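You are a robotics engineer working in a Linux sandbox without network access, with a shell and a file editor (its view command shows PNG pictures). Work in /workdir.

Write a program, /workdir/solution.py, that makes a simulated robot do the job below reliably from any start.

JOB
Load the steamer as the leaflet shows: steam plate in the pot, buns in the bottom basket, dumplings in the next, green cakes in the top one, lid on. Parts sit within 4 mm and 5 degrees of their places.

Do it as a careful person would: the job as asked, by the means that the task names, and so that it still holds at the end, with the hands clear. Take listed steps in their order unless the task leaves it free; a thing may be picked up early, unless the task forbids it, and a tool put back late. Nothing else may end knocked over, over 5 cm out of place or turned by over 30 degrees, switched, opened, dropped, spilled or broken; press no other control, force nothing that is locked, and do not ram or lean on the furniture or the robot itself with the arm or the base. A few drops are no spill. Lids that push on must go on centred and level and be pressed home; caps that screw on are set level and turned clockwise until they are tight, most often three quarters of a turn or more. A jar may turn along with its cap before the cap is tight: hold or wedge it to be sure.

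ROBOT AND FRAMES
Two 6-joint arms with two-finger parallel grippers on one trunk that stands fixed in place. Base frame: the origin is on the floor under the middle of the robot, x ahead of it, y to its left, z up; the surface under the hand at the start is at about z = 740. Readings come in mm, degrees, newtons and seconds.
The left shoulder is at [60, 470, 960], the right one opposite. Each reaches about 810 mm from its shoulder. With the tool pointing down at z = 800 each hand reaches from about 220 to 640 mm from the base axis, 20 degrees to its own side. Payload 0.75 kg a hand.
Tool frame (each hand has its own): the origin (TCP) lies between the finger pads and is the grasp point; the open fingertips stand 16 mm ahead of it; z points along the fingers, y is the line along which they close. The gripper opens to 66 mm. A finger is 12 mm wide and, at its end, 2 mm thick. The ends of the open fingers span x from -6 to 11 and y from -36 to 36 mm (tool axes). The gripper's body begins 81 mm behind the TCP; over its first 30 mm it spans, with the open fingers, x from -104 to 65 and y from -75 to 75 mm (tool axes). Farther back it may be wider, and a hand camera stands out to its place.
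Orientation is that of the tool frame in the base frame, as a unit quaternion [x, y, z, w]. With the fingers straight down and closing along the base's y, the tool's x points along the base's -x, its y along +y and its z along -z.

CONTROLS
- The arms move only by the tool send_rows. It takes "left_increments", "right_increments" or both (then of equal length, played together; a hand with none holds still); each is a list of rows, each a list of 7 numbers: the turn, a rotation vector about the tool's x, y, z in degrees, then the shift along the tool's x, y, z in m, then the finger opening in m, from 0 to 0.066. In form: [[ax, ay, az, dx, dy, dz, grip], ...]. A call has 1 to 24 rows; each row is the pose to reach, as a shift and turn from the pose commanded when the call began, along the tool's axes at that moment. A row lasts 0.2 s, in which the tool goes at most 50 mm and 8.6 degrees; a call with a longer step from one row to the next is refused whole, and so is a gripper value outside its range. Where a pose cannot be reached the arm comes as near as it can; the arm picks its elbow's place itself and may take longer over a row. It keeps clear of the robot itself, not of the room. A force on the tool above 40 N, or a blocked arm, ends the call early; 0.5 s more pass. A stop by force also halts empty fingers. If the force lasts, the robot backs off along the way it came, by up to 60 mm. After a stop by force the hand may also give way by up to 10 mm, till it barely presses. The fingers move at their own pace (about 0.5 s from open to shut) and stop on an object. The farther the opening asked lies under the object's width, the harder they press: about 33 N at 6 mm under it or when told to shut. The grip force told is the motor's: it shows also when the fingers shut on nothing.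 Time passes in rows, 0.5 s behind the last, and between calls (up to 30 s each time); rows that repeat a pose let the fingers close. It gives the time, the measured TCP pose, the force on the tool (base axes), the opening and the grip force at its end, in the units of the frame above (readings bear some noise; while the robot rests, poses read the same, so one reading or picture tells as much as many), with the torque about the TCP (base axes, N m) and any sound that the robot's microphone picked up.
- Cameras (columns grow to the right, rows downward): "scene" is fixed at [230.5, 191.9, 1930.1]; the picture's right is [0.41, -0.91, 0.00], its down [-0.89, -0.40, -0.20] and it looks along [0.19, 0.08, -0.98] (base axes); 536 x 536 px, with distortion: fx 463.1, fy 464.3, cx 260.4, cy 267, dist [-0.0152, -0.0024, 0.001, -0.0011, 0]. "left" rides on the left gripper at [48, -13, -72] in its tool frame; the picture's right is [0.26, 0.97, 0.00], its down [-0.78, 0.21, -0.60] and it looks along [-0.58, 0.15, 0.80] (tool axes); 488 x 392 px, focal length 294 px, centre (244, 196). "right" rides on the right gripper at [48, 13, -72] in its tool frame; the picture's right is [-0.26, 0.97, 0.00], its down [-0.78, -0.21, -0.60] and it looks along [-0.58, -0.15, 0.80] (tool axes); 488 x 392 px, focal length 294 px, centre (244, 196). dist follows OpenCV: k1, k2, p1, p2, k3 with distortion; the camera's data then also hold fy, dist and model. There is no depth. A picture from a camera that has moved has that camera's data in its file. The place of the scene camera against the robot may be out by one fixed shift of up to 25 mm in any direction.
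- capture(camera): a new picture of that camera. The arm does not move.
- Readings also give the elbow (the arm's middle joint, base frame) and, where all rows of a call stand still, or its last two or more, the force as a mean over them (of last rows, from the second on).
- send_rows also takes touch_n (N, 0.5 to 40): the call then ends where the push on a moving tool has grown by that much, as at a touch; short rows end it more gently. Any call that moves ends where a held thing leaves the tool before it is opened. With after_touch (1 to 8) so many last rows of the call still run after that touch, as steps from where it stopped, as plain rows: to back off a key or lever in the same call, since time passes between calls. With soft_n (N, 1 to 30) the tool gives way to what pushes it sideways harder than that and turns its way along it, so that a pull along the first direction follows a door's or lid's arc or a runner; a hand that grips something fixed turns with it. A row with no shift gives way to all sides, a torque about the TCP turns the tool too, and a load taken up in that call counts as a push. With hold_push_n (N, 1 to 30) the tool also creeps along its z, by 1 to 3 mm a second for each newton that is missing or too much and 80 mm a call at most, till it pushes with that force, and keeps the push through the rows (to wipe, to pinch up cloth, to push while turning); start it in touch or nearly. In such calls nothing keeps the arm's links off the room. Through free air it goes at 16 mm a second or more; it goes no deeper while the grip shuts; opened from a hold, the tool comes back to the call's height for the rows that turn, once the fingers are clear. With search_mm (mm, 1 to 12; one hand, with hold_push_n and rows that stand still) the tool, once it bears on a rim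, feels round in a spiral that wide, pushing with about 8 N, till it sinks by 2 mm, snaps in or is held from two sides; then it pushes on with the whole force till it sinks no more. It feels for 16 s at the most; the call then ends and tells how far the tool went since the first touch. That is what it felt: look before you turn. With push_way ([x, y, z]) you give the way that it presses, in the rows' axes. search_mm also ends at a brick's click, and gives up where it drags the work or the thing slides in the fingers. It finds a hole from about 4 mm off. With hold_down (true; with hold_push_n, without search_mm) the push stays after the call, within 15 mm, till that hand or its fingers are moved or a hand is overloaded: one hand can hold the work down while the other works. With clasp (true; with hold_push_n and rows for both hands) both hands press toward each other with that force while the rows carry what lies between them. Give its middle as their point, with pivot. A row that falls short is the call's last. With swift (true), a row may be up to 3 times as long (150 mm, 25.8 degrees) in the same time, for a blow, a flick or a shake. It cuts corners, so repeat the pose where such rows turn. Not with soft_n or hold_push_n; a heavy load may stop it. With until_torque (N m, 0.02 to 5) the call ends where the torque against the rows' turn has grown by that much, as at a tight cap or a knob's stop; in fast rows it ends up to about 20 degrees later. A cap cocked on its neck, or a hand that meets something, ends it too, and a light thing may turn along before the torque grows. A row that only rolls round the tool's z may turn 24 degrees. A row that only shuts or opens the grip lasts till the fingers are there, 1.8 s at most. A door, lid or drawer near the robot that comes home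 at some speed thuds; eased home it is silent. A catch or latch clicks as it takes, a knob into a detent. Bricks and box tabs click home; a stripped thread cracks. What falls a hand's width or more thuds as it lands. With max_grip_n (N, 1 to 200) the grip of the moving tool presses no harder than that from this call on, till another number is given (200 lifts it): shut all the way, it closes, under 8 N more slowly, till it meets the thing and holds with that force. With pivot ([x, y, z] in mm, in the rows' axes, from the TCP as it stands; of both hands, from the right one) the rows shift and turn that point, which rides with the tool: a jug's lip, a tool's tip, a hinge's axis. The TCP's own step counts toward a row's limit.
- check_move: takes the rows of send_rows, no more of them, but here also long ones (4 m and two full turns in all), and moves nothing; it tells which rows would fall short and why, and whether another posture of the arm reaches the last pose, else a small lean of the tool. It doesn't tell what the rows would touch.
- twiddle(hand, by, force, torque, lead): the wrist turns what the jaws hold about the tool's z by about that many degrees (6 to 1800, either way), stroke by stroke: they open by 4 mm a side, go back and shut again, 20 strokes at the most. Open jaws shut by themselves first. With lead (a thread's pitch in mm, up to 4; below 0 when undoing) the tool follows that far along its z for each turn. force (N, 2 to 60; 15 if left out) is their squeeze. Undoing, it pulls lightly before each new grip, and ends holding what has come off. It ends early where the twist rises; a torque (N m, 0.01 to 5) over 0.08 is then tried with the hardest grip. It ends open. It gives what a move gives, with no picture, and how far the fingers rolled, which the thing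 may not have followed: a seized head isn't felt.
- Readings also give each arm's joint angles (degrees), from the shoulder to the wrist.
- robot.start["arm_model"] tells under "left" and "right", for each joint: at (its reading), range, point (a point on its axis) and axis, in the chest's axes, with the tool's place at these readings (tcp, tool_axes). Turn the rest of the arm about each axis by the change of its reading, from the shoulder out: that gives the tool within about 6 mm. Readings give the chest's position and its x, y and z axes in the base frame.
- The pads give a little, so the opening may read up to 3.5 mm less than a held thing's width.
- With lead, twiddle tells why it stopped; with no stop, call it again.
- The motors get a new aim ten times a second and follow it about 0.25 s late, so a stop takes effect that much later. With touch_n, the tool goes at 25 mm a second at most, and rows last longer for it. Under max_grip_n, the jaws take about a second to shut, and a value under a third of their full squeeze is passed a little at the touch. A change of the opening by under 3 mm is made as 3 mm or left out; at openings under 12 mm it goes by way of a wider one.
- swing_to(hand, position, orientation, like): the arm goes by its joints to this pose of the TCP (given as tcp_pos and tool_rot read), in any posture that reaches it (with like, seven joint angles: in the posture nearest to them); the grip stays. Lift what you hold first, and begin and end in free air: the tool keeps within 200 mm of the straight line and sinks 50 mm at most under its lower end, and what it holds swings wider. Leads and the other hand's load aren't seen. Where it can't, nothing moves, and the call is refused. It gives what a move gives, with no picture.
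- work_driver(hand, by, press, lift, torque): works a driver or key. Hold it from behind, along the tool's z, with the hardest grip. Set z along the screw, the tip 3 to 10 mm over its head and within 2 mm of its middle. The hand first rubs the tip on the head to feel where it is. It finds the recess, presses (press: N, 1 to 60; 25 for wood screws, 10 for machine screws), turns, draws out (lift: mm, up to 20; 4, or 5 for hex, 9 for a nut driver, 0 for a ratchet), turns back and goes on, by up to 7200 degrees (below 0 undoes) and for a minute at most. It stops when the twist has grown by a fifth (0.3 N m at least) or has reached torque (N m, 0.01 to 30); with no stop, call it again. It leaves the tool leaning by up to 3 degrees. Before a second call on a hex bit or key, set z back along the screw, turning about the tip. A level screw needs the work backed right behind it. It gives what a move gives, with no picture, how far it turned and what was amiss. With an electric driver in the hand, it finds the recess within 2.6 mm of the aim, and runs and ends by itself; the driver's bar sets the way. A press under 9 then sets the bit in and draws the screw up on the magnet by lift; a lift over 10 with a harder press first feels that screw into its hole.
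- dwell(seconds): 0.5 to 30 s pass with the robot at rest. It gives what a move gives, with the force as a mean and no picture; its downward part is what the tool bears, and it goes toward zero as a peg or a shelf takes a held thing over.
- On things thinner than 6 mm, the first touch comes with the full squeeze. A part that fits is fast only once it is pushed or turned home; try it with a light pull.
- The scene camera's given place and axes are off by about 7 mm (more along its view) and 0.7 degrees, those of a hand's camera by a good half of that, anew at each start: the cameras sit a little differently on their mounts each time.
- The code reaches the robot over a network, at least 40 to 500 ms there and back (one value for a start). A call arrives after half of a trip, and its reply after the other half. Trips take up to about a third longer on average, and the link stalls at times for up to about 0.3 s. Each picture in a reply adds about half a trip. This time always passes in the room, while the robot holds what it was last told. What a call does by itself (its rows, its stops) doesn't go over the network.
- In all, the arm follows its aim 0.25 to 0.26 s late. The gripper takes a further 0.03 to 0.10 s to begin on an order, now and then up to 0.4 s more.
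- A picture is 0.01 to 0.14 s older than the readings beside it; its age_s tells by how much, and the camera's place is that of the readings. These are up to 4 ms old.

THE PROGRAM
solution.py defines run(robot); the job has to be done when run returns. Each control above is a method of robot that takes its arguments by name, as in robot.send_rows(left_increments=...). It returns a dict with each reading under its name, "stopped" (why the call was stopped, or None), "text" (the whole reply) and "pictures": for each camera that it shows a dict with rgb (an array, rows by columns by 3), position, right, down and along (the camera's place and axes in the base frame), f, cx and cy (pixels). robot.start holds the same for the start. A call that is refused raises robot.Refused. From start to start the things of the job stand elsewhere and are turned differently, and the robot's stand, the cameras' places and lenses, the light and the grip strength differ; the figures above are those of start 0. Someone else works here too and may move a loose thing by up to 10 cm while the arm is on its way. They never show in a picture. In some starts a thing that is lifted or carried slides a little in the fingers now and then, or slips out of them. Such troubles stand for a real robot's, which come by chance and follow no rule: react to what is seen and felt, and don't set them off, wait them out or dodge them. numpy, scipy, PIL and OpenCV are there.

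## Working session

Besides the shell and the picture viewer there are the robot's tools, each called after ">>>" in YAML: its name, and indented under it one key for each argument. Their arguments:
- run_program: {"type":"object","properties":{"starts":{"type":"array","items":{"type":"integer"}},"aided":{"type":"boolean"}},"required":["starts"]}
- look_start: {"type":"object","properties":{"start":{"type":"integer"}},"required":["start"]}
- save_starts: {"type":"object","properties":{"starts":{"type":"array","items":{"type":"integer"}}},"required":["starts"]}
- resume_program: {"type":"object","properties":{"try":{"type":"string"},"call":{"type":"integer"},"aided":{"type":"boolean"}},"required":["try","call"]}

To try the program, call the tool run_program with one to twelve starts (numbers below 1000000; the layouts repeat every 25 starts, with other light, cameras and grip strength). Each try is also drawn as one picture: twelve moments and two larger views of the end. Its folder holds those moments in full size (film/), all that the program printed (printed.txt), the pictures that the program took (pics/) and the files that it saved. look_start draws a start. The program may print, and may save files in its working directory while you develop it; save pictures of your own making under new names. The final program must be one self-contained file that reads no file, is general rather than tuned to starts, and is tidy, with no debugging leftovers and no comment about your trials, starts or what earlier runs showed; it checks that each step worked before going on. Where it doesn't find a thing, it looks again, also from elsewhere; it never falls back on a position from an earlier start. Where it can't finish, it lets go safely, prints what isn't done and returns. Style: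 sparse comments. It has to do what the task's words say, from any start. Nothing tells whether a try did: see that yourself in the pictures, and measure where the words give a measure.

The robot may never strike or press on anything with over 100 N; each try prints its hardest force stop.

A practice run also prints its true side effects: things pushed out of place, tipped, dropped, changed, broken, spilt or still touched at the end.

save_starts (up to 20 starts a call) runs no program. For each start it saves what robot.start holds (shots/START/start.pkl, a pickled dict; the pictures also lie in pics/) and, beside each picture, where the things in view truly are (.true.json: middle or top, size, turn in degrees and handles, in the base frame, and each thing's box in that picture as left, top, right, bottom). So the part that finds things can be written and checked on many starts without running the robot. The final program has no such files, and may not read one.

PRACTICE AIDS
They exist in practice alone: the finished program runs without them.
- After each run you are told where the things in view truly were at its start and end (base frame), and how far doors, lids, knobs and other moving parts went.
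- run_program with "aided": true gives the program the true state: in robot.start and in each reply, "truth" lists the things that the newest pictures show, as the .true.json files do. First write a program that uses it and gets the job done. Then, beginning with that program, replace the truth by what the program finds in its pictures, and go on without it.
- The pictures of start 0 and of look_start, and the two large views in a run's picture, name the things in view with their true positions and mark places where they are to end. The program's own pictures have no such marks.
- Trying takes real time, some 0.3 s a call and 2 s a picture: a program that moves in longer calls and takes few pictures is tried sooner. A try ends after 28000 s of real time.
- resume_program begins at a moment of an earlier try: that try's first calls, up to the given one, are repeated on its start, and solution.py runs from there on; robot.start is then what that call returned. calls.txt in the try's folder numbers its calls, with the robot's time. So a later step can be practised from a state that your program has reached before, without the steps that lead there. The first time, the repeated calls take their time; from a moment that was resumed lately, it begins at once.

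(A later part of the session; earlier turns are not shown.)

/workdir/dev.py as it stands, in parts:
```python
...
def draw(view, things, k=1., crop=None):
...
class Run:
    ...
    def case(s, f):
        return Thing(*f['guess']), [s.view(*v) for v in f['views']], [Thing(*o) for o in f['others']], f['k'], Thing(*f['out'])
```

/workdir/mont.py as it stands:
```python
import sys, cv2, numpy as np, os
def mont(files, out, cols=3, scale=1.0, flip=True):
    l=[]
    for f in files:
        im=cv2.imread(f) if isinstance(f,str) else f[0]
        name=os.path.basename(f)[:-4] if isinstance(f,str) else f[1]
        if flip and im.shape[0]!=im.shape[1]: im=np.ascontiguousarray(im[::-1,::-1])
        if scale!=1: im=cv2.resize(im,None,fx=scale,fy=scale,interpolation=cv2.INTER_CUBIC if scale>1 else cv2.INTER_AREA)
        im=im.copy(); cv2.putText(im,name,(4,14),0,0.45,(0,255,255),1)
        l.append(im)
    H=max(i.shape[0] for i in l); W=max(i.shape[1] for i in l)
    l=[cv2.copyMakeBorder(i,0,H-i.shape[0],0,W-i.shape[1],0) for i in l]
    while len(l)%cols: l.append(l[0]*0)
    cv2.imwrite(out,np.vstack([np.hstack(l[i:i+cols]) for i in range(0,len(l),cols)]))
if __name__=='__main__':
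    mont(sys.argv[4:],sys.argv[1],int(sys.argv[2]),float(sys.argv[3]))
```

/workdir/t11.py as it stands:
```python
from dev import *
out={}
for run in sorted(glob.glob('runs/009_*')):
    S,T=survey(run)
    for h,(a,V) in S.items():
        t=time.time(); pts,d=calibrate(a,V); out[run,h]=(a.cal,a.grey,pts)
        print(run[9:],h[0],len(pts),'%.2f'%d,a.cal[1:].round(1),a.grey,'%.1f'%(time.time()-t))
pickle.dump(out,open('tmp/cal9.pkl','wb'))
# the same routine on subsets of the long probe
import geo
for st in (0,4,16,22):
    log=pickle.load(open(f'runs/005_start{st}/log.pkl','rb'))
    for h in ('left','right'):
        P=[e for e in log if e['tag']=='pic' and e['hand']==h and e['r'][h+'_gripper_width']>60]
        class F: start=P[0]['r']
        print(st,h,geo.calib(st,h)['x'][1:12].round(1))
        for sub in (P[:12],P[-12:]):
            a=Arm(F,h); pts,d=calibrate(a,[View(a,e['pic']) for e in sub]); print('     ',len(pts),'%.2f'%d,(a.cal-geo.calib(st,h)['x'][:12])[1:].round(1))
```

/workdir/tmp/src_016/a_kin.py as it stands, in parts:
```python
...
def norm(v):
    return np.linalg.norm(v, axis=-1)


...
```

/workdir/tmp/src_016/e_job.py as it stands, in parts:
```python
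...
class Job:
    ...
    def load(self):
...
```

```bash
cd /workdir && for s in 3; do echo == $s; cat runs/016_start$s/printed.txt; grep -v '   follow\|   route' runs/016_start$s/notes.txt | head -90; done
```

```text
== 3
trying again: something is in the way of the plate
trying again: the basket is out of reach
trying again: the basket is out of reach
trying again: the basket is out of reach
trying again: the basket is out of reach
trying again: the basket is out of reach
trying again: the basket is out of reach
trying again: the basket is out of reach
trying again: the basket is out of reach
trying again: the basket is out of reach
stopped: the basket could not be seated
not done: middle basket, dumplings, top basket, cakes, lid
calls 343 real 1021 cpu 96
35 calibrated left 1418 0.16 [-0.  -0.6 -0.1  0.3  2.9  6.8  1.5 -3.5 -0.9  0.   0.4 -0.1]
35 align left [ 0.   0.3  0.   0.  -1.3] 0 [ 1.3  1.4  1.   0.   0.7 -0.  -0.8 -0.4 -0.5  0.2 -0.5 -2.  -4.   0.3  0.5]
69 calibrated right 1052 0.17 [ 0.  -0.   0.2  3.3  1.9  0.2  7.   2.9 -4.1 -0.4 -0.3  0.2]
69 align right [-0.8 -0.2 -0.2 -1.2  1. ] 18 [-0.3  0.  -0.3  0.9  0.4 -0.5  0.4 -0.2 -0.1 -1.5 -1.2 -2.5 -1.5 -2.2  2.3  2.9  1.1  1.2  0.9]
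69 board (array([401.26379395, -53.70410156]), array([[ 0.99954118, -0.03028912],
       [ 0.03028912,  0.99954118]]), array([ 76.19299316, 255.97412109])) leaflet (array([-0.87055008, -0.01811766,  0.49174619]), np.float64(-292.2265260843536), np.float64(150.09423047595678))
69 thing pot [607.2 152.9 790.3] 0.91 0.81 1082 None
69 thing lid [595.6 -57.7 765.3] 0.36 0.69 865 None
69 thing basket [458.4 609.2 766.3] 0.28 0.83 909 2.00
69 thing basket [647.4 381.6 767.5] 0.53 0.81 1086 174.50
69 thing basket [416.1 347.3 767. ] 0.26 0.81 876 140.50
69 thing plate [ 602.1 -250.1  750.8] 0.11 0.70 380 None
69 thing bun [437.   90.2 765.8] 5.23 0.88 222 None
69 thing bun [359.1  88.3 765.3] 6.11 0.88 213 None
69 thing bun [357.7 167.2 764. ] 4.62 0.84 204 None
69 thing bun [435.4 169.  764.9] 3.72 0.81 219 None
69 thing dumpling [361.5  17.2 763.3] 0.67 0.73 224 None
69 thing dumpling [438.8  19.2 764.8] 0.52 0.66 334 None
69 thing dumpling [440.1 -83.8 761.5] 0.38 0.71 217 None
69 thing dumpling [ 357.1 -281.4  760.2] 0.50 0.85 48 None
69 thing dumpling [374.8 -39.3 761.9] 0.44 0.66 158 None
69 thing cake [ 457.  -244.8  758.6] 1.02 0.76 198 None
69 thing cake [ 554.4 -384.7  752.3] 2.03 0.72 189 None
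69 thing cake [ 434.2 -168.1  758.5] 0.98 0.71 190 None
69 thing cake [ 369.8 -210.7  758.9] 0.45 0.73 88 None
69 thing basket [806.4 152.2 799. ] 25.87 0.58 803 0.00
69 thing cake [ 420.7 -389.9  752.1] 1.36 0.88 440 None
76   pot [608.2 152.6 742.1] [ 0.2 -0.2  0.3] 0.82 776 [[-19.0, 216.0, 253.0], [-148.0, 66.0, 310.0], [-161.0, -15.0, 309.0]]
77   wall [-7.4 -4.8  0. ]
77   handle 150.00 [-0.7  0.1]
77 SLIDE [-38.1  22.    0. ] 633.44 589.44
79   wall [ 0.2 -0.1  0. ]
81   slid [-40.7  23.5   0. ] [-39.3  21.7   6. ]
89   pot [574.5 172.8 741.8] [ 7.  -3.3 -0.4] 0.78 815 [[-17.0, 162.0, 306.0], [-148.0, 68.0, 309.0], [-131.0, -95.0, 306.0]]
90   wall [ 4.1 -1.9  0. ]
90   handle 150.50 [-0.7 -0.1]
90   plan left plate grasp 0 yaw 0.00 cost inf inf
90   relay plate 0.00 0.00 33.00 right [354. -36. 748.] ['dumpling', 'dumpling']
90   relay dumpling 0.00 0.00 8.06 right [ 366. -144.  748.] []
90 TRANSFER right dumpling [361.4  17.4 748. ] [ 366. -144.  748.] 0.00
90   plan right dumpling grasp 2 yaw 80.00 cost 0.68 0.85
93   refit dumpling [361.4  16.4 763.1] [-0.1 -0.9 -0.2] tilt 0.13 match 0.75 68
93   refit bun [436.8  89.4 765.3] [-0.2 -0.8 -0.5] tilt 4.74 match 0.72 34
93   refit bun [359.2  87.2 765.3] [ 0.1 -1.1 -0. ] tilt 5.60 match 0.65 44
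93   refit dumpling [438.5  18.  763.4] [-0.3 -1.2 -1.4] tilt 0.36 match 0.80 67
93   refit dumpling [375.1 -39.1 762. ] [0.2 0.2 0.1] tilt 0.09 match 0.69 48
93   plan right dumpling grasp 2 yaw 80.00 cost 0.65 0.83
95   refit dumpling [361.2  16.7 762.6] [-0.2  0.3 -0.5] tilt 0.39 match 0.65 136
99 grasped dumpling 34.10 [ 0.2 -0.4  1.2]
101   load [-1.6 -1.  -1.5] axis [ 0.9 -0.5  0. ] match 0.55 45 34.10
101   put 0.43
103   load [-2.  -1.3 -1.8] axis [ 0.5 -0.4 -0. ] match 0.54 46 34.10
105   load [-2.4 -1.2 -1.9] axis [ 0.9 -0.7  0. ] match 0.50 45 34.10
106   down [1.  1.1 1.8] 0.77
108   relay dumpling 0.00 0.00 13.12 left [378. 228. 740.] []
108 TRANSFER left dumpling [375.1 -39.1 746.7] [378. 228. 740.] 0.00
108   plan left dumpling grasp 3 yaw 300.00 cost 0.97 1.44
112   refit dumpling [374.8 -40.6 762.5] [-0.2 -1.5  0.6] tilt 0.86 match 0.65 68
112   refit dumpling [438.5  18.  763.4] [0. 0. 0.] tilt 0.36 match 0.00 51
112   refit dumpling [440.1 -86.  762.6] [ 0.  -2.2  1.2] tilt 0.26 match 0.71 57
112   refit dumpling [ 367.9 -144.3  763.2] [ 1.9 -0.3 -0.1] tilt 0.46 match 0.77 68
112   plan left dumpling grasp 3 yaw 300.00 cost 1.16 1.63
114   refit dumpling [374.8 -39.9 763.4] [-0.   0.7  0.9] tilt 0.53 match 0.58 136
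118 grasped dumpling 33.60 [-1.8  0.3 -2.5]
120   load [-0.5 -0.1 -0.4] axis [ 0.7  0.2 -0.1] match 0.37 48 33.60
120   put 0.36
122   load [-0.9 -0.7 -0.5] axis [ 0.7 -0.2 -0.1] match 0.47 47 33.60
124   load [-1.2 -0.3 -0.5] axis [ 1.3 -0.2 -0.1] match 0.43 47 33.60
125   down [1.  0.3 1. ] 0.49
127 TRANSFER right plate [ 602.1 -250.2  739.8] [354. -36. 748.] 0.00
127   plan right plate grasp 2 yaw 20.00 cost 5.21 5.57
130   refit plate [ 601.8 -250.6  751.5] [-0.3 -0.4  0.7] tilt 0.18 match 0.87 126
130   plan right plate grasp 2 yaw 20.00 cost 5.09 5.45
132   refit plate [ 601.8 -250.8  751.4] [-0.  -0.3 -0.1] tilt 0.13 match 0.86 299
137 grasped plate 17.00 [-1.1  0.5 -1.6]
139   load [-0.1 -0.9 -0.1] axis [0.  0.6 0. ] match 0.79 110 17.00
139   put 0.22
141   load [ 1.  -1.2  0.4] axis [0.3 0.7 0. ] match 0.77 109 17.00
143   load [ 0.6 -1.   0.2] axis [9.1 1.2 0.7] match 0.86 110 17.00
144   down [ 3.9  5.8 13.3] 10.39
145 failed: something is in the way of the plate
149 SEARCH plate [ 601.6 -251.5  740. ]
153 found [ 602.6 -251.5  751. ] 0.16 0.85 256
159 examined [ 602.2 -251.8  751.2] 0.15 0.84 376
159   plan left plate grasp 0 yaw 0.00 cost inf inf
159   relay plate 0.00 0.00 20.68 right [354. -36. 748.] []
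159 TRANSFER right plate [ 602.3 -251.8  740.2] [354. -36. 748.] 0.00
159   plan right plate grasp 2 yaw 20.00 cost 5.11 5.47
162   refit plate [ 602.7 -251.7  751.6] [0.5 0.1 0.3] tilt 0.09 match 0.88 126
162   plan right plate grasp 2 yaw 20.00 cost 5.14 5.50
```

```bash
cd /workdir && cat runs/016_start20/printed.txt; grep -n 'failed\|TRANSFER\|SEARCH\|found\|STOCK' runs/016_start20/notes.txt
```

```text
trying again: the basket slipped out of the fingers
trying again: the left arm was stopped in row 5 (left hand): the force on the tool passed its limit at 47 N (the readings are from after the stop)
trying again: the basket had been moved
trying again: a dumpling is gone from its place
the steamer is loaded
calls 867 real 2395 cpu 139
109:77 TRANSFER right dumpling [355.5 -64.2 746.5] [426. -12. 740.] 0.00
134:96 TRANSFER right plate [ 559.  -331.   738.6] [ 342. -108.  748.] 0.00
157:113 TRANSFER left plate [ 342. -108.  748.] [514.1 132.3 813.6] 0.00
200:142 TRANSFER left basket [577.1 373.6 740. ] [514.2 132.3 830. ] 0.00
211:151 failed: the basket slipped out of the fingers
213:153 SEARCH basket [576.  374.6 740. ]
218:157 found [576.1 380.3 767.8] 0.25 0.90 374
227:163 TRANSFER left basket [576.3 380.3 741.4] [514.2 132.3 830. ] 0.00
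266:191 TRANSFER left bun [284.1 159.6 746.6] [524.4  92.7 843.8] 0.00
303:215 TRANSFER left bun [246.1  88.6 748.5] [554.9 142.  843.8] 0.00
343:241 TRANSFER left bun [362.1 156.5 747.4] [475.1 123.2 843.8] 0.00
385:268 TRANSFER left bun [360.4  78.3 748.3] [505.6 172.5 843.9] 0.00
436:297 TRANSFER left basket [339.8 339.4 740.3] [514.7 132.6 875.6] 0.00
445:304 failed: the left arm was stopped in row 5 (left hand): the force on the tool passed its limit at 47 N (the readings are from after the stop)
448:306 TRANSFER left basket [339.1 339.5 742.5] [514.7 132.6 875.6] 0.00
453:308 SEARCH basket [339.1 339.5 742.5]
458:312 found [403.6 329.5 767.6] 0.31 0.79 465
466:318 failed: the basket had been moved
468:318 TRANSFER left basket [403.4 329.2 741.7] [514.7 132.6 875.6] 0.00
506:347 TRANSFER left basket [516.9 133.9 875.4] [515.1 132.8 875.6] 0.00
545:376 TRANSFER left basket [516.7 132.2 875.4] [514.8 132.9 875.5] 0.00
586:406 TRANSFER left dumpling [277.7   9.  746. ] [529.2  92.2 888.9] 0.00
624:431 TRANSFER left dumpling [356.5   6.7 746.4] [557.3 135.5 889. ] 0.00
665:460 TRANSFER left dumpling [236.2 -50.2 743.8] [479.2 105.5 888.8] 0.00
703:484 TRANSFER left dumpling [424.1 -12.  738.9] [524.8 175.7 889. ] 0.00
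747:512 TRANSFER right dumpling [ 411.6 -297.1  773.5] [294. -12. 748.] 0.00
754:516 SEARCH dumpling [ 411.6 -297.1  773.5]
765:526 failed: a dumpling is gone from its place
785:531 TRANSFER right dumpling [ 422.5 -340.7  738.3] [270. -36. 748.] 0.00
811:549 TRANSFER left dumpling [270. -36. 748.] [476.5 157.2 888.9] 0.00
865:582 TRANSFER left basket [476.2 621.9 742.7] [513.3 133.4 920.1] 0.00
906:614 TRANSFER left cake [ 251.3 -183.7  749.3] [531.1  92.5 934. ] 0.00
942:637 TRANSFER right cake [ 340.6 -227.2  749. ] [318. -72. 748.] 0.00
967:655 TRANSFER left cake [318. -72. 748.] [558.  136.8 934.2] 0.00
1009:684 TRANSFER right cake [ 403.  -254.1  744.2] [306. -48. 748.] 0.00
1033:701 TRANSFER left cake [306. -48. 748.] [480.8 104.4 934. ] 0.00
1073:725 TRANSFER right cake [ 314.6 -358.7  741. ] [282. -36. 748.] 0.00
1097:743 TRANSFER left cake [282. -36. 748.] [524.2 175.9 934.1] 0.00
1139:768 TRANSFER right cake [ 416.8 -445.8  740.5] [282. -60. 748.] 0.00
1163:786 TRANSFER left cake [282. -60. 748.] [476.5 155.9 934. ] 0.00
1219:820 TRANSFER right lid [544.7 -91.2 738.8] [354. -48. 748.] 0.00
1244:839 TRANSFER left lid [354. -48. 748.] [513.6 132.6 965.7] 0.00
```

```bash
cd /workdir && sed -n 430,470p runs/016_start20/notes.txt; sed -n 295,310p runs/016_start20/calls.txt | cut -c1-200; ls runs/016_start20 runs/016_start20/pics | head -30; cat dev.py
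```

```text
296   pot [514.4 132.1 739.9] [-0.2 -0.  -0. ] 0.82 82 [[-13.0, 153.0, 344.0], [-118.0, 99.0, 345.0], [-142.0, -52.0, 344.0]]
297   wall [-0.4 -0.   0. ]
297   handle 148.00 [-0.3 -0. ]
297   refit basket [515.5 133.1 856.6] [-0.1  0.   0.3] tilt 0.13 match 0.86 669
297 SEATED basket [1.5 1.1 0.6] pot [1.5 1.1] 0.38 0.50 4
297   plan left basket grasp 6 yaw 340.00 cost 1.86 1.97
297 TRANSFER left basket [339.8 339.4 740.3] [514.7 132.6 875.6] 0.00
297   plan left basket grasp 6 yaw 340.00 cost 1.86 1.97
297    route ((0, np.int64(0)), (np.int64(0), np.int64(37)), (np.int64(37), 37)) 0.00 [249.7 136.8] 3
298    follow left 14 [-0.2  1.2 -1.2] [ 0.3  0.   0.2 -0.2 -0.2  0.5] 65.50 [ 0.1  0.1 -0.3  0.1  0.2  0.2]
299   refit basket [339.3 339.5 768.2] [-0.3  0.2  1.9] tilt 0.26 match 0.88 178
299   plan left basket grasp 6 yaw 340.00 cost 1.77 1.87
299    route ((0, np.int64(0)), (np.int64(0), np.int64(59)), (np.int64(59), 59)) 0.00 [45.  30.3] 3
300    follow left 6 [-2.  -1.4  0.2] [-0.4 -0.3  0.3  0.3 -0.1 -0.7] 65.50 [-0.   0.  -0.2  0.1  0.2  0.1]
301   refit basket [339.2 339.6 768.5] [-0.   0.1  0.4] tilt 0.36 match 0.64 347
304 failed: the left arm was stopped in row 5 (left hand): the force on the tool passed its limit at 47 N (the readings are from after the stop)
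306    follow left 8 [0.5 1.5 3.7] [ 0.3 -0.6 -0.1  0.1  0.5  0.3] 26.80 [ 0.1 -0.2 -0.   0.   0.2  0.1]
306   plan left basket grasp 6 yaw 340.00 cost 1.71 1.81
306 TRANSFER left basket [339.1 339.5 742.5] [514.7 132.6 875.6] 0.00
306   plan left basket grasp 6 yaw 340.00 cost 1.71 1.81
306    route ((0, np.int64(0)), (np.int64(0), np.int64(60)), (np.int64(60), 60)) 0.00 [45. 45.] 3
307    follow left 5 [0.4 0.8 3.2] [-0.1 -0.4 -0.2  0.4  0.5 -0. ] 65.80 [ 0.  -0.3 -0.1  0.1  0.3  0.1]
308   refit basket [340.2 336.8 769.1] [ 0.9 -2.7  0.6] tilt 1.23 match 0.37 174
308 SEARCH basket [339.1 339.5 742.5]
308    route ((0, np.int64(0)), (np.int64(0), np.int64(59)), (np.int64(59), 59)) 0.00 [139.2 147.6] 3
309    follow left 2 [-0.8  0.6  0.8] [ 0.  -0.2  0.1  0.   0.2  0.3] 65.80 [ 0.1 -0.4 -0.1  0.2  0.4  0.2]
310    route ((0, np.int64(0)), (np.int64(0), np.int64(53)), (np.int64(53), 53)) 0.00 [147.3  64.3] 3
311    follow left 8 [1.6 0.4 3.2] [ 0.3 -0.3 -0.5  0.   0.5  0.1] 65.80 [ 0.1 -0.5 -0.2  0.2  0.5  0.2]
312 found [403.6 329.5 767.6] 0.31 0.79 465
312    route ((0, np.int64(0)), (np.int64(0), np.int64(41)), (np.int64(41), 41)) 0.00 [ 67.7 150.7] 3
313    follow left 8 [-0.5  1.1 -0.3] [ 0.2 -0.1  0.1 -0.1  0.1  0.2] 65.80 [ 0.2 -0.5 -0.2  0.1  0.6  0.3]
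314    route ((0, np.int64(0)), (np.int64(0), np.int64(60)), (np.int64(60), 60)) 0.00 [150.2 171.6] 3
315    follow left 8 [-1.8  0.3 -0.5] [-0.2 -0.1  0.3  0.2  0.1 -0. ] 65.80 [ 0.2 -0.5 -0.1  0.2  0.6  0.2]
316    route ((0, np.int64(0)), (np.int64(0), np.int64(49)), (np.int64(49), 49)) 0.00 [171.  150.7] 3
317    follow left 16 [ 0.3 -2.1  1.4] [-0.2  0.  -0.3 -0.1  0.2 -0.1] 65.80 [ 0.1 -0.5 -0.2  0.2  0.6  0.2]
318 examined [403.4 329.3 767.7] 0.35 0.80 591
318 failed: the basket had been moved
318   plan left basket grasp 7 yaw 290.00 cost 1.68 1.79
318 TRANSFER left basket [403.4 329.2 741.7] [514.7 132.6 875.6] 0.00
318   plan left basket grasp 7 yaw 290.00 cost 1.68 1.79
318    route ((0, np.int64(0)), (np.int64(0), np.int64(60)), (np.int64(60), 60)) 0.00 [151.6 167.7] 3
295 665.8 s capture
296 666.3 s capture
297 672.3 s send_rows
298 672.6 s capture
299 676.3 s send_rows
300 676.5 s capture
301 680.3 s send_rows
302 681.6 s send_rows
303 683.4 s send_rows
304 684.9 s send_rows
305 688.0 s send_rows
306 692.1 s send_rows
307 692.3 s capture
308 694.5 s send_rows
309 694.7 s capture
310 698.0 s send_rows
runs/016_start20:
calls.txt
film
film.png
fits.pkl
log.pkl
notes.txt
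pics
printed.txt
solution.py

runs/016_start20/pics:
000_left.json
000_left.png
000_right.json
000_right.png
000_scene.json
000_scene.png
005_left.json
005_left.png
008_left.json
008_left.png
010_left.json
010_left.png
013_left.json
013_left.png
015_left.json
015_left.png
018_left.json
018_left.png
"""Offline helpers: load the sources and recorded runs."""
import glob, pickle, json, sys, os, time
import numpy as np, cv2
np.set_printoptions(precision=2, suppress=True, linewidth=200)
from mont import mont
SRC = sorted(glob.glob('/workdir/src/[a-y]_*.py'))
for _f in SRC: exec(compile(open(_f).read(), _f, 'exec'))
def loadlog(run):
    log = pickle.load(open(f'{run}/log.pkl', 'rb'))
    files = [f for f in sorted(glob.glob(f'{run}/pics/*.png'), key=lambda f: int(os.path.basename(f).split('_')[0])) if not os.path.basename(f).startswith('000')]
    caps = [e for e in log if e[0] == 'capture']
    for e, f in zip(caps, files):
        assert e[1]['camera'] in f
        e[2]['pictures'][e[1]['camera']]['file'] = f
    return log
def withrgb(p):
    return dict(p, rgb=np.ascontiguousarray(cv2.imread(p['file'])[..., ::-1]))
class Fake:
    def __init__(s, log): s.start = log[0][2]
def survey(run):
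    log = loadlog(run); out = {}
    for h in ('left', 'right'):
        a = Arm(Fake(log), h)
        out[h] = a, [View(a, withrgb(e[2]['pictures'][h])) for e in log if e[0] == 'capture' and e[1]['camera'] == h]
    truth = {(t['name'], tuple(t['centre'])): t for e in log for t in e[2].get('truth') or []}
    return out, list(truth.values())
def draw(view, things, k=1., crop=None):
    im = cv2.resize(view.rgb[..., ::-1], None, fx=k, fy=k, interpolation=cv2.INTER_CUBIC).copy()
    for t in things:
        if unit(t.middle - view.pos) @ view.axes[:, 2] < .3: continue
        for pts, col, own in curves(t, view):
            px = view.project(pts); ok = sample(view.free, px) > .9
            if ok.any(): ok[ok] = ~hidden(pts[ok], view.pos, [o for o in things if o is not t] + [t] * own)
            for p in (px[ok] + .5) * k - .5: cv2.circle(im, tuple((p * 16).astype(int)), 14, (255, 0, 255) if col else (0, 255, 255), -1, cv2.LINE_AA, 4)
    if crop is not None:
        c = ((view.project(crop[0][None])[0] + .5) * k).astype(int); r = crop[1]
        im = cv2.getRectSubPix(im, (2 * r, 2 * r), tuple(map(float, c)))
    return np.ascontiguousarray(im[::-1, ::-1])
KIND = lambda n: [k for k in ('pot', 'plate', 'basket', 'lid', 'bun', 'dumpling', 'cake', 'board') if k in n][0]
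class End(BaseException): pass
class Replay:
    class Refused(Exception): pass
    def __init__(s, run, stop=None):
        s.log = loadlog(run); s.start = s.log[0][2]; s.i = 1; s.stop = stop or len(s.log)
    def __getattr__(s, name):
        def call(**k):
            if s.i >= s.stop or s.log[s.i][0] != name: raise End('%d %s' % (s.i, name))
            r = dict(s.log[s.i][2]); s.i += 1
            if 'refused' in r: raise s.Refused(r['refused'])
            if r.get('pictures'): r['pictures'] = {h: withrgb(p) for h, p in r['pictures'].items()}
            return r
        return call
def replay(run, stop=None, fn='load'):
    r = Replay(run, stop); job = Job(r)
    try: getattr(job, fn)()
    except End as e: print('end', e)
    except Trouble as e: print('trouble', e)
    return job
def spy_fits(run, stop=None):
    """Replays a run; returns job and list of (call index, guess, views, others, kwargs, result)."""
    global fit
    r = Replay(run, stop); job = Job(r); fits = []; real = fit
    def spy(thing, views, others=(), **k):
        out = real(thing, views, others, **k); fits.append((r.i, thing.copy(), list(views), [o.copy() for o in others], k, out)); return out
    fit = spy
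    try: job.load()
    except (End, Trouble) as e: print('end', e)
    fit = real
    return job, fits
class Run:
    def __init__(s, run):
        s.name = run; s.log = loadlog(run); d = pickle.load(open(run + '/fits.pkl', 'rb')); s.fits = d['fits']; s.arms = {}
        for h, (cal, shift, grey) in d['arms'].items():
            a = s.arms[h] = Arm(Fake(s.log), h); a.cal, a.shift, a.grey = cal, shift, grey
        s.first = next(i for i, e in enumerate(s.log) if e[0] == 'capture' and e[1]['camera'] == 'right')
    def view(s, index, hand=None, width=None):
        hand = s.log[index][1]['camera']; a = s.arms[hand]
        a.width = width or next(e[2][hand + '_gripper_width'] for e in s.log[index::-1] if hand + '_gripper_width' in e[2])
        v = View(a, withrgb(s.log[index][2]['pictures'][hand])); v.index = index; return v
    def case(s, f):
        return Thing(*f['guess']), [s.view(*v) for v in f['views']], [Thing(*o) for o in f['others']], f['k'], Thing(*f['out'])
```

```bash
cd /workdir && sed -n 745,790p runs/016_start20/notes.txt; grep 'thing' runs/016_start20/notes.txt | head -30; cat ev.py; cat tmp/ev3.py; cat tmp/t11.py
```

```text
512   plan left dumpling grasp 0 yaw 0.00 cost inf inf
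512   relay dumpling 0.00 0.00 20.93 right [294. -12. 748.] []
512 TRANSFER right dumpling [ 411.6 -297.1  773.5] [294. -12. 748.] 0.00
512   plan right dumpling grasp 21 yaw 280.00 cost 1.11 3.02
512    route ((0, np.int64(0)), (np.int64(0), np.int64(46)), (np.int64(46), 46)) 0.00 [286.2 234.2] 3
513    follow left 17 [1.5 0.3 0.2] [ 0.2  0.3 -0.3 -0.4  0.   0.3] 66.00 [ 0.1 -0.4 -0.3  0.2  0.4  0.3]
513    route ((0, np.int64(0)), (np.int64(0), np.int64(45)), (np.int64(45), 45)) 0.00 [258.6  97.3] 3
515    follow right 33 [ 2.7 -0.5  6.4] [-0.  -0.8 -0.1 -0.5  0.   0.4] 66.00 [-0.  -0.2 -0.  -0.1  0.   0.1]
516   refit dumpling [ 417.9 -307.5  770.2] [ 2.4  3.9 -0.2] tilt 102.78 match 0.06 48
516 SEARCH dumpling [ 411.6 -297.1  773.5]
516    route ((0, np.int64(0)), (np.int64(0), np.int64(60)), (np.int64(60), 60)) 0.00 [103.1 216. ] 3
517    follow right 6 [ 0.7 -0.2  3.5] [ 0.  -0.3 -0.2 -0.2  0.1 -0.1] 66.00 [-0.  -0.3 -0.1 -0.2  0.   0.1]
518    route ((0, np.int64(0)), (np.int64(0), np.int64(50)), (np.int64(50), 50)) 0.00 [219.2 187.1] 3
519    follow right 12 [1.3 0.9 1.9] [ 0.3 -0.1 -0.2 -0.7 -0.   0.8] 66.00 [ 0.1 -0.3 -0.2 -0.4  0.   0.3]
520    route ((0, np.int64(0)), (np.int64(0), np.int64(60)), (np.int64(60), 60)) 0.00 [189.3 216. ] 3
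521    follow right 15 [-0.   0.3  3.2] [ 0.1 -0.5  0.1 -0.1 -0.2  0.2] 66.00 [ 0.1 -0.5 -0.1 -0.4 -0.   0.3]
522    route ((0, np.int64(0)), (np.int64(0), np.int64(50)), (np.int64(50), 50)) 0.00 [218.9 143.9] 3
523    follow right 8 [1.6 0.9 2.7] [ 0.3 -0.3 -0.2 -0.2 -0.3  0.4] 66.00 [ 0.2 -0.5 -0.2 -0.4 -0.1  0.4]
524    route ((0, np.int64(0)), (np.int64(0), np.int64(60)), (np.int64(60), 60)) 0.00 [146.4 177.6] 3
525    follow right 10 [0.8 1.2 2.8] [-0.2 -0.3  0.1  0.8 -0.1 -0.3] 66.00 [ 0.2 -0.6 -0.2 -0.3 -0.1  0.3]
526 failed: a dumpling is gone from its place
526    route ((0, np.int64(0)), (np.int64(0), np.int64(59)), (np.int64(59), 59)) 0.00 [180.1 257. ] 3
527    follow right 5 [-1.1 -0.   0.3] [-0.3 -0.1  0.2  0.6  0.2 -0.5] 66.00 [ 0.1 -0.7 -0.1 -0.1 -0.1  0.2]
527    route ((0, np.int64(0)), (np.int64(0), np.int64(37)), (np.int64(37), 37)) 0.00 [235.  285.1] 3
528    follow left 17 [-0.6 -1.4 -1.2] [-0.3  0.3 -0.3  0.2  0.3 -0.5] 66.00 [ 0.1 -0.4 -0.4  0.2  0.5  0.1]
529    route ((0, np.int64(0)), (np.int64(0), np.int64(44)), (np.int64(44), 44)) 0.00 [283.8 285.1] 3
530    follow left 14 [-0.7 -0.2 -0.3] [-0.1  0.1 -0.1  0.   0.3 -0.4] 66.00 [ 0.  -0.3 -0.4  0.2  0.5  0. ]
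531   basket [-0.2 -0.   0.1] 0.84 421
531   refit dumpling [528.9  91.5 903.2] [ 0.2 -0.1 -0.2] tilt 0.21 match 0.66 136
531   refit dumpling [556.3 137.4 903.3] [ 0.3  0.3 -0.4] tilt 0.68 match 0.70 136
531   refit dumpling [478.7 105.8 903. ] [-0.1 -0.1 -0.4] tilt 1.00 match 0.71 127
531   refit dumpling [523.6 177.3 903.5] [-0.1  0.2 -0.3] tilt 0.22 match 0.72 136
531 SEATED basket [-2.   1.5 -0.1] pot [-1.1  2.1] 0.22 2.00 4
531   lies dumpling [ 0.1 -0.6 -0.9] 0.21 0
531   lies dumpling [-0.7  1.9 -1. ] 0.68 0
531   lies dumpling [-0.4  0.4 -1.2] 1.00 0
531   lies dumpling [-1.   1.6 -0.8] 0.22 0
531   lean 4.00 0.00 [15.7 14.7 14.6 16.4 15.6 17.6 20.3 21.  28.9 25.4]
531   plan left dumpling grasp 0 yaw 0.00 cost inf inf
531   relay dumpling 0.00 0.00 18.38 right [270. -36. 748.] []
531 TRANSFER right dumpling [ 422.5 -340.7  738.3] [270. -36. 748.] 0.00
531   plan right dumpling grasp 2 yaw 20.00 cost 0.74 0.89
531    route ((0, np.int64(0)), (np.int64(0), np.int64(42)), (np.int64(42), 42)) 0.00 [284.6 234.2] 3
532    follow left 16 [1.3 1.7 0.2] [ 0.4  0.4 -0.3 -0.2  0.   0.5] 66.00 [ 0.2 -0.2 -0.5  0.2  0.5  0.2]
532    route ((0, np.int64(0)), (np.int64(0), np.int64(45)), (np.int64(45), 45)) 0.00 [258.   82.9] 3
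533    follow right 9 [1.5 0.9 2.1] [ 0.2 -0.2 -0.2 -0.3 -0.   0.5] 66.00 [ 0.1 -0.7 -0.2 -0.2 -0.1  0.3]
69 thing pot [514.4 131.7 788.3] 0.25 0.88 1180 None
69 thing lid [544.7 -91.2 761.8] 0.05 0.78 921 None
69 thing basket [577.1 373.5 766. ] 0.24 0.89 1279 100.00
69 thing basket [476.1 621.8 768.7] 0.32 0.87 924 112.50
69 thing basket [339.6 339.3 766.3] 0.59 0.82 771 139.00
69 thing plate [ 559.1 -331.   749.6] 0.47 0.78 344 None
69 thing bun [358.8  78.2 762.9] 5.34 0.83 231 None
69 thing bun [361.  157.  763.7] 5.61 0.84 190 None
69 thing bun [283.8 159.6 763.1] 1.05 0.90 96 None
69 thing bun [246.3  89.8 764.2] 4.10 0.85 138 None
69 thing dumpling [356.9   6.8 761.4] 0.29 0.79 243 None
69 thing dumpling [355.6 -64.1 761.7] 0.78 0.77 181 None
69 thing dumpling [278.6   9.4 761.2] 0.61 0.75 200 None
69 thing dumpling [231.2 -49.7 757.5] 23.74 0.75 98 None
69 thing dumpling [ 415.5 -311.5  770.3] 102.09 0.75 48 None
69 thing cake [ 341.4 -226.4  759.2] 2.32 0.89 88 None
69 thing cake [ 404.6 -254.1  753.3] 14.23 0.81 110 None
69 thing dumpling [ 422.7 -340.8  753.6] 0.59 0.79 251 None
69 thing cake [ 417.3 -446.   750.6] 3.41 0.87 436 None
69 thing cake [ 314.7 -358.6  751.1] 1.11 0.87 208 None
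69 thing cake [ 252.5 -184.   759.3] 1.10 0.86 193 None
"""Compare measured seats with the truth in aided logs."""
import sys, pickle, re, numpy as np
np.set_printoptions(precision=1, suppress=True, linewidth=200)
KIND = lambda n: [k for k in ('pot', 'plate', 'basket', 'lid', 'bun', 'dumpling', 'cake', 'board') if k in n][0]
RINGS = {'bun': (41., 45., 4), 'dumpling': (44., 36., 5), 'cake': (44., 36., 5)}
def final(run):
    """Last truth of what is in the steamer, by level."""
    log = pickle.load(open(run + '/log.pkl', 'rb')); pot = None; levels = {}; parts = {}
    for i, e in enumerate(log):
        T = e[2].get('truth') or []
        if e[0] != 'capture': continue
        for t in T:
            if KIND(t['name']) == 'pot': pot = t
        if pot is None: continue
        near = [t for t in T if np.hypot(*(np.array(t['centre'][:2]) - pot['centre'][:2])) < 75 and t['centre'][2] < 1000]
        for t in near:
            k = KIND(t['name']); z = t['centre'][2]
            if k in ('plate', 'lid'): parts[k] = (t, pot)
            if k == 'basket' and abs((z - 856 + 22) % 45 - 22) < 3: parts['b%d' % round((z - 856) / 45)] = (t, pot)
        for lv in range(3):
            b = parts.get('b%d' % lv)
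            food = [t for t in near if KIND(t['name']) in RINGS and 0 < t['foot_top_z'][0] - (830 + 45 * lv) < 20]
            if b and food and len(food) >= len(levels.get(lv, ([],))[0]): levels[lv] = (food, b[0], pot)
    return parts, levels
if __name__ == '__main__':
    for run in sys.argv[1:]:
        parts, levels = final(run); out = [run[5:]]
        for k in ('plate', 'b0', 'b1', 'b2', 'lid'):
            if k in parts:
                t, p = parts[k]; d = np.array(t['centre']) - p['centre']
                out.append('%s %d,%d t%d' % (k, d[0], d[1], t['tilt']) + (' y%d' % ((t['yaw'] - p['yaw'] + 90) % 180 - 90) if k[0] == 'b' else ''))
            else: out.append(k + ' MISSING')
        print(' | '.join(out)); out = []
        for lv, (food, b, p) in sorted(levels.items()):
            o = []
            for t in food:
                r, a0, n = RINGS[KIND(t['name'])]; a = np.radians(p['yaw'] + a0 + np.arange(n) * 360 / n)
                d = np.array(t['centre'][:2]) - b['centre'][:2] - r * np.c_[np.cos(a), np.sin(a)]
                o.append('%.1f' % np.hypot(*d.T).min() + ('/t%d' % t['tilt'] if t['tilt'] > 1 else ''))
            out.append('%s: %s' % (','.join(sorted({KIND(t['name']) for t in food})), ' '.join(o)))
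        print('     ', ' | '.join(out))
"""True food errors in the basket's frame and in the pot's frame, from the last picture showing each piece."""
import sys; sys.path.insert(0,'/workdir')
from ev import *
def vec(s): return np.array(s.split(),float)
def err(t,c,yaw,r,a0,n):
    a=np.radians((yaw+90)%180-90+a0+np.arange(n)*360/n); d=np.array(t['centre'][:2])-c[:2]-r*np.c_[np.cos(a),np.sin(a)]
    return d[np.argmin(np.hypot(*d.T))]
for run in sys.argv[1:]:
    log=pickle.load(open(run+'/log.pkl','rb')); L=open(run+'/notes.txt').read().split('\n'); out=run[5:].ljust(12)
    for lv,kind in enumerate(RINGS):
        lies=[l for l in L if ' lies '+kind in l]
        if not lies: continue
        call=int(lies[-1].split()[0]); M=np.array([vec(re.search(r'\[(.*?)\]',l)[1])[:2] for l in lies if int(l.split()[0])==call])
        T=[t for e in log[call-4:call+9] for t in e[2].get('truth') or []]
        pot=[t for e in log[:call+9] for t in e[2].get('truth') or [] if 'pot' in t['name']][-1]
        b=[t for t in T if 'basket' in t['name'] and abs(t['centre'][2]-856-45*lv)<4]
        food={tuple(t['centre']):t for t in T if kind in t['name'] and t['centre'][2]>830+45*lv}.values()
        if not b or not food: continue
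        b=b[-1]
        B=np.array([err(t,np.array(b['centre']),b['yaw'],*RINGS[kind]) for t in food]); P=np.array([err(t,np.array(pot['centre']),pot['yaw'],*RINGS[kind]) for t in food])
        out+=' | %s n%d meas %.1f B %.1f P %.1f'%(kind[:3],len(B),np.hypot(*M.T).max(),np.hypot(*B.T).max(),np.hypot(*P.T).max())+(' TILT' if max(t['tilt'] for t in food)>2 else '')
    print(out)
import sys; sys.path.insert(0,'/workdir')
import dev
from dev import *
for run in sys.argv[1:]:
    log = loadlog(run); job = Job(Fake(log)); t0 = time.time()
    caps = {h: [e for e in log if e[0] == 'capture' and e[1]['camera'] == h] for h in ('left', 'right')}
    firstr = next(i for i, e in enumerate(log) if e[0] == 'capture' and e[1]['camera'] == 'right')
    caps['left'] = [e for e in log[:firstr] if e[0] == 'capture']; caps['right'] = caps['right'][:16]
    def sweep(arm, jitter=0.):
        if jitter: raise Trouble('extra sweep')
        return [View(arm, withrgb(e[2]['pictures'][arm.hand])) for e in caps[arm.hand]]
    job.sweep = sweep
    for a in job.arms: a.swing = lambda q: None
    try: job.survey()
    except Trouble as e: print('TROUBLE', e)
    truth = list({(t['name'], tuple(t['centre'])): t for h in caps for e in caps[h] for t in e[2].get('truth') or []}.values())
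    out = []
    for t in job.room.things:
        c = [k for k in truth if KIND(k['name']) == t.kind]; k = min(c, key=lambda k: norm(k['centre'] - t.middle)) if c else None
        d = norm(k['centre'] - t.middle) if k else 999
        if d > 20 or t.match < .66 or abs(k['tilt'] - t.tilt) > 12: out.append('%s d%.0f m%.2f t%.0f/%s' % (t.kind, d, t.match, t.tilt, k and k['tilt']))
    print(run, len(job.room.things), '%.0fs' % (time.time() - t0), out, flush=True)
    if os.environ.get('V'): print('\n'.join(n for n in dev._NOTES)); dev._NOTES.clear()
    if len(job.room.things) == 20 and job.room.leaflet is not None:
        pickle.dump(([(t.kind, t.pos, t.axis, t.yaw) for t in job.room.things], job.room.board, job.room.leaflet, job.room.extent, log[0][2]), open('tmp/map_%s.pkl' % run.split('start')[1], 'wb'))
```

```bash
cd /workdir && cat > tmp/c1.py <<'E'
import sys; sys.path.insert(0,'/workdir')
from dev import *
R=Run('runs/016_start20')
for i in range(296,310):
    e=R.log[i]; print(i,e[0],[(t['name'],t['centre']) for t in e[2].get('truth') or [] if 'basket' in t['name']])
ims=[]
for f in R.fits:
    if 299<=f['call']<=301:
        g,v,o,k,out=R.case(f); print(f['call'],f['by'],f['match'],f['points'],out.middle)
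        ims.append(draw(v[-1],[out],1.3))
cv2.imwrite('tmp/x.png',np.hstack([ims[1],ims[3]]))
E
python3 tmp/c1.py
```

```text
296 capture [('bamboo steamer basket', [517.0, 151.0, 856.0]), ('bamboo steamer basket', [463.0, 636.0, 766.0]), ('bamboo steamer basket', [334.0, 351.0, 766.0])]
297 send_rows [('bamboo steamer basket', [517.0, 151.0, 856.0]), ('bamboo steamer basket', [463.0, 636.0, 766.0]), ('bamboo steamer basket', [334.0, 351.0, 766.0])]
298 capture [('bamboo steamer basket', [517.0, 151.0, 856.0]), ('bamboo steamer basket', [463.0, 636.0, 766.0]), ('bamboo steamer basket', [334.0, 351.0, 766.0])]
299 send_rows [('bamboo steamer basket', [517.0, 151.0, 856.0]), ('bamboo steamer basket', [463.0, 636.0, 766.0]), ('bamboo steamer basket', [389.0, 343.0, 766.0])]
300 capture [('bamboo steamer basket', [517.0, 151.0, 856.0]), ('bamboo steamer basket', [463.0, 636.0, 766.0]), ('bamboo steamer basket', [389.0, 343.0, 766.0])]
301 send_rows [('bamboo steamer basket', [517.0, 151.0, 856.0]), ('bamboo steamer basket', [463.0, 636.0, 766.0]), ('bamboo steamer basket', [389.0, 343.0, 766.0])]
302 send_rows [('bamboo steamer basket', [517.0, 151.0, 856.0]), ('bamboo steamer basket', [463.0, 636.0, 766.0]), ('bamboo steamer basket', [389.0, 343.0, 766.0])]
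303 send_rows [('bamboo steamer basket', [517.0, 151.0, 856.0]), ('bamboo steamer basket', [463.0, 636.0, 766.0]), ('bamboo steamer basket', [400.0, 341.0, 766.0])]
304 send_rows [('bamboo steamer basket', [517.0, 151.0, 856.0]), ('bamboo steamer basket', [463.0, 636.0, 766.0]), ('bamboo steamer basket', [398.0, 343.0, 766.0])]
305 send_rows [('bamboo steamer basket', [517.0, 151.0, 856.0]), ('bamboo steamer basket', [463.0, 636.0, 766.0]), ('bamboo steamer basket', [398.0, 343.0, 766.0])]
306 send_rows [('bamboo steamer basket', [517.0, 151.0, 856.0]), ('bamboo steamer basket', [463.0, 636.0, 766.0]), ('bamboo steamer basket', [398.0, 343.0, 766.0])]
307 capture [('bamboo steamer basket', [517.0, 151.0, 856.0]), ('bamboo steamer basket', [463.0, 636.0, 766.0]), ('bamboo steamer basket', [398.0, 343.0, 766.0])]
308 send_rows [('bamboo steamer basket', [517.0, 151.0, 856.0]), ('bamboo steamer basket', [463.0, 636.0, 766.0]), ('bamboo steamer basket', [398.0, 343.0, 766.0])]
309 capture [('bamboo steamer basket', [517.0, 151.0, 856.0]), ('bamboo steamer basket', [463.0, 636.0, 766.0]), ('bamboo steamer basket', [398.0, 343.0, 766.0])]
299 refit<approach 0.8816973576081678 178 [339.25 339.51 768.16]
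299 approach<take 0.881508147100343 179 [339.22 339.49 768.33]
301 refit<approach 0.6395740655364068 347 [339.22 339.57 768.53]
301 approach<take 0.474584490096255 173 [341.76 339.83 768.77]
```

View /workdir/tmp/x.png

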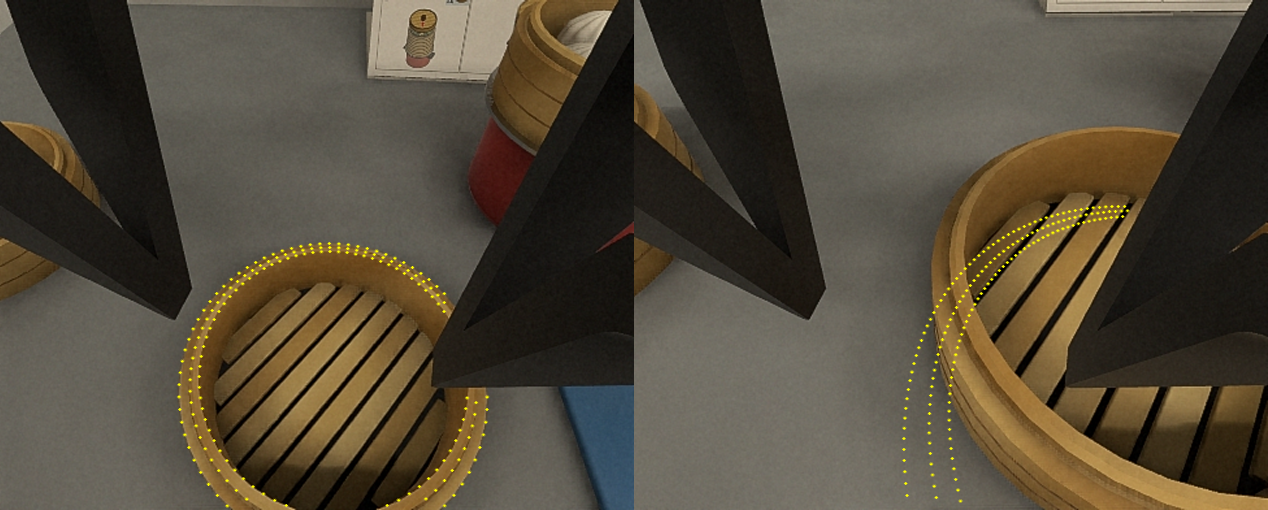

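```bash
cd /workdir && cat > tmp/c2.py <<'E'
import sys,glob,pickle,collections; sys.path.insert(0,'/workdir')
import numpy as np
np.set_printoptions(precision=2,suppress=True,linewidth=220)
KIND = lambda n: [k for k in ('pot', 'plate', 'basket', 'lid', 'bun', 'dumpling', 'cake', 'board') if k in n][0]
H={'basket':52,'plate':22,'lid':46,'bun':33,'dumpling':30.5,'cake':20.2}
D=collections.defaultdict(list)
for run in sorted(glob.glob('runs/01[456]_*')):
    try: F=pickle.load(open(run+'/fits.pkl','rb'))['fits']; log=pickle.load(open(run+'/log.pkl','rb'))
    except Exception as e: continue
    for a,f in zip(F,F[1:]):
        if f['by']=='approach<take':
            k,pos,ax=f['out']; T=[t for t in log[f['views'][0][0]][2].get('truth') or [] if KIND(t['name'])==k]
            d=min([np.linalg.norm((np.array(t['centre'])-pos)[:2]) for t in T]+[999])
            D[k,len(a['views'])].append((f['match'],f['points'],d,run[5:],f['call'],np.linalg.norm(f['out'][1]-f['guess'][1])))
for k,v in sorted(D.items()):
    m=np.array([x[0] for x in v]); p=np.array([x[1] for x in v]); s=np.array([x[5] for x in v])
    print(k,len(v),'match pct',np.percentile(m,[0,2,5,25,50]),'pts',np.percentile(p,[0,5,50]),'shift',np.percentile(s,[50,95,100]))
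    print('     ',['%.2f %d d%.0f %s:%d s%.1f'%x for x in sorted(v)[:4]])
E
python3 tmp/c2.py
```

```text
('basket', 1) 68 match pct [0.79 0.8  0.81 0.85 0.88] pts [173.   178.35 199.5 ] shift [0.06 0.19 3.97]
      ['0.79 183 d10 015_start10:446 s0.0', '0.79 186 d11 015_start5:658 s0.0', '0.81 215 d9 015_start10:274 s0.0', '0.81 232 d10 016_start11:337 s0.1']
('basket', 2) 69 match pct [0.47 0.8  0.81 0.84 0.87] pts [159.  164.4 176. ] shift [0.83 1.57 2.47]
      ['0.47 173 d48 016_start20:301 s2.5', '0.80 175 d4 016_start17:573 s0.5', '0.81 225 d14 015_start8:670 s0.8', '0.81 235 d8 015_start2:148 s0.6']
('bun', 1) 87 match pct [0.56 0.7  0.74 0.79 0.83] pts [43. 48. 48.] shift [0.19 0.46 0.56]
      ['0.56 48 d11 016_start16:331 s0.4', '0.64 48 d5 016_start13:289 s0.2', '0.73 48 d9 016_start11:254 s0.2', '0.73 48 d9 015_start2:280 s0.2']
('bun', 2) 86 match pct [0.33 0.49 0.59 0.72 0.78] pts [48. 48. 48.] shift [0.57 1.14 2.  ]
      ['0.33 48 d3 016_start1:196 s2.0', '0.47 48 d15 016_start11:179 s0.3', '0.50 48 d5 016_start1:215 s0.4', '0.54 48 d3 016_start13:190 s0.3']
('cake', 1) 147 match pct [0.59 0.63 0.65 0.72 0.75] pts [48. 88. 88.] shift [0.26 0.83 1.1 ]
      ['0.59 88 d9 015_start10:813 s0.6', '0.62 88 d49 015_start10:1226 s0.5', '0.62 88 d66 015_start10:782 s0.1', '0.63 88 d49 015_start10:1305 s0.4']
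('cake', 2) 147 match pct [0.41 0.53 0.6  0.71 0.77] pts [44. 88. 88.] shift [0.56 1.69 2.67]
      ['0.41 88 d13 015_start10:815 s1.9', '0.50 88 d10 015_start10:757 s1.1', '0.51 88 d10 015_start10:865 s0.5', '0.54 88 d9 016_start10:681 s1.4']
('dumpling', 1) 107 match pct [0.54 0.55 0.6  0.65 0.7 ] pts [65. 68. 68.] shift [0.15 0.5  0.73]
      ['0.54 68 d9 015_start2:377 s0.6', '0.54 68 d10 015_start10:479 s0.6', '0.55 68 d5 015_start17:121 s0.4', '0.58 68 d5 016_start17:135 s0.7']
('dumpling', 2) 112 match pct [0.48 0.49 0.52 0.6  0.63] pts [67. 68. 68.] shift [0.49 1.2  1.59]
      ['0.48 68 d3 016_start17:541 s0.2', '0.48 68 d10 015_start2:428 s0.2', '0.49 68 d2 015_start17:123 s0.8', '0.49 68 d3 016_start17:437 s0.6']
('lid', 1) 26 match pct [0.71 0.72 0.73 0.75 0.78] pts [177.   179.75 210.5 ] shift [0.04 0.13 0.18]
      ['0.71 206 d999 016_start17:922 s0.1', '0.73 215 d999 015_start5:1388 s0.0', '0.73 216 d999 015_start5:1330 s0.1', '0.74 215 d999 015_start5:1476 s0.0']
('lid', 2) 26 match pct [0.79 0.79 0.8  0.83 0.84] pts [247.   247.75 276.  ] shift [0.22 0.63 0.74]
      ['0.79 268 d999 016_start17:924 s0.7', '0.79 257 d999 016_start16:846 s0.2', '0.82 251 d999 015_start2:792 s0.2', '0.82 262 d999 016_start20:825 s0.6']
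('plate', 1) 45 match pct [0.82 0.82 0.83 0.85 0.87] pts [111.  113.2 125. ] shift [0.08 0.23 0.58]
      ['0.82 119 d12 016_start16:155 s0.0', '0.82 126 d7 016_start3:181 s0.1', '0.83 127 d12 015_start16:159 s0.1', '0.83 116 d5 015_start23:161 s0.0']
('plate', 2) 47 match pct [0.73 0.75 0.77 0.85 0.86] pts [153.  155.3 166. ] shift [0.26 0.6  0.76]
      ['0.73 200 d3 015_start14:101 s0.2', '0.76 190 d10 016_start5:142 s0.1', '0.77 177 d4 015_start13:122 s0.1', '0.77 180 d4 015_start13:124 s0.2']
```

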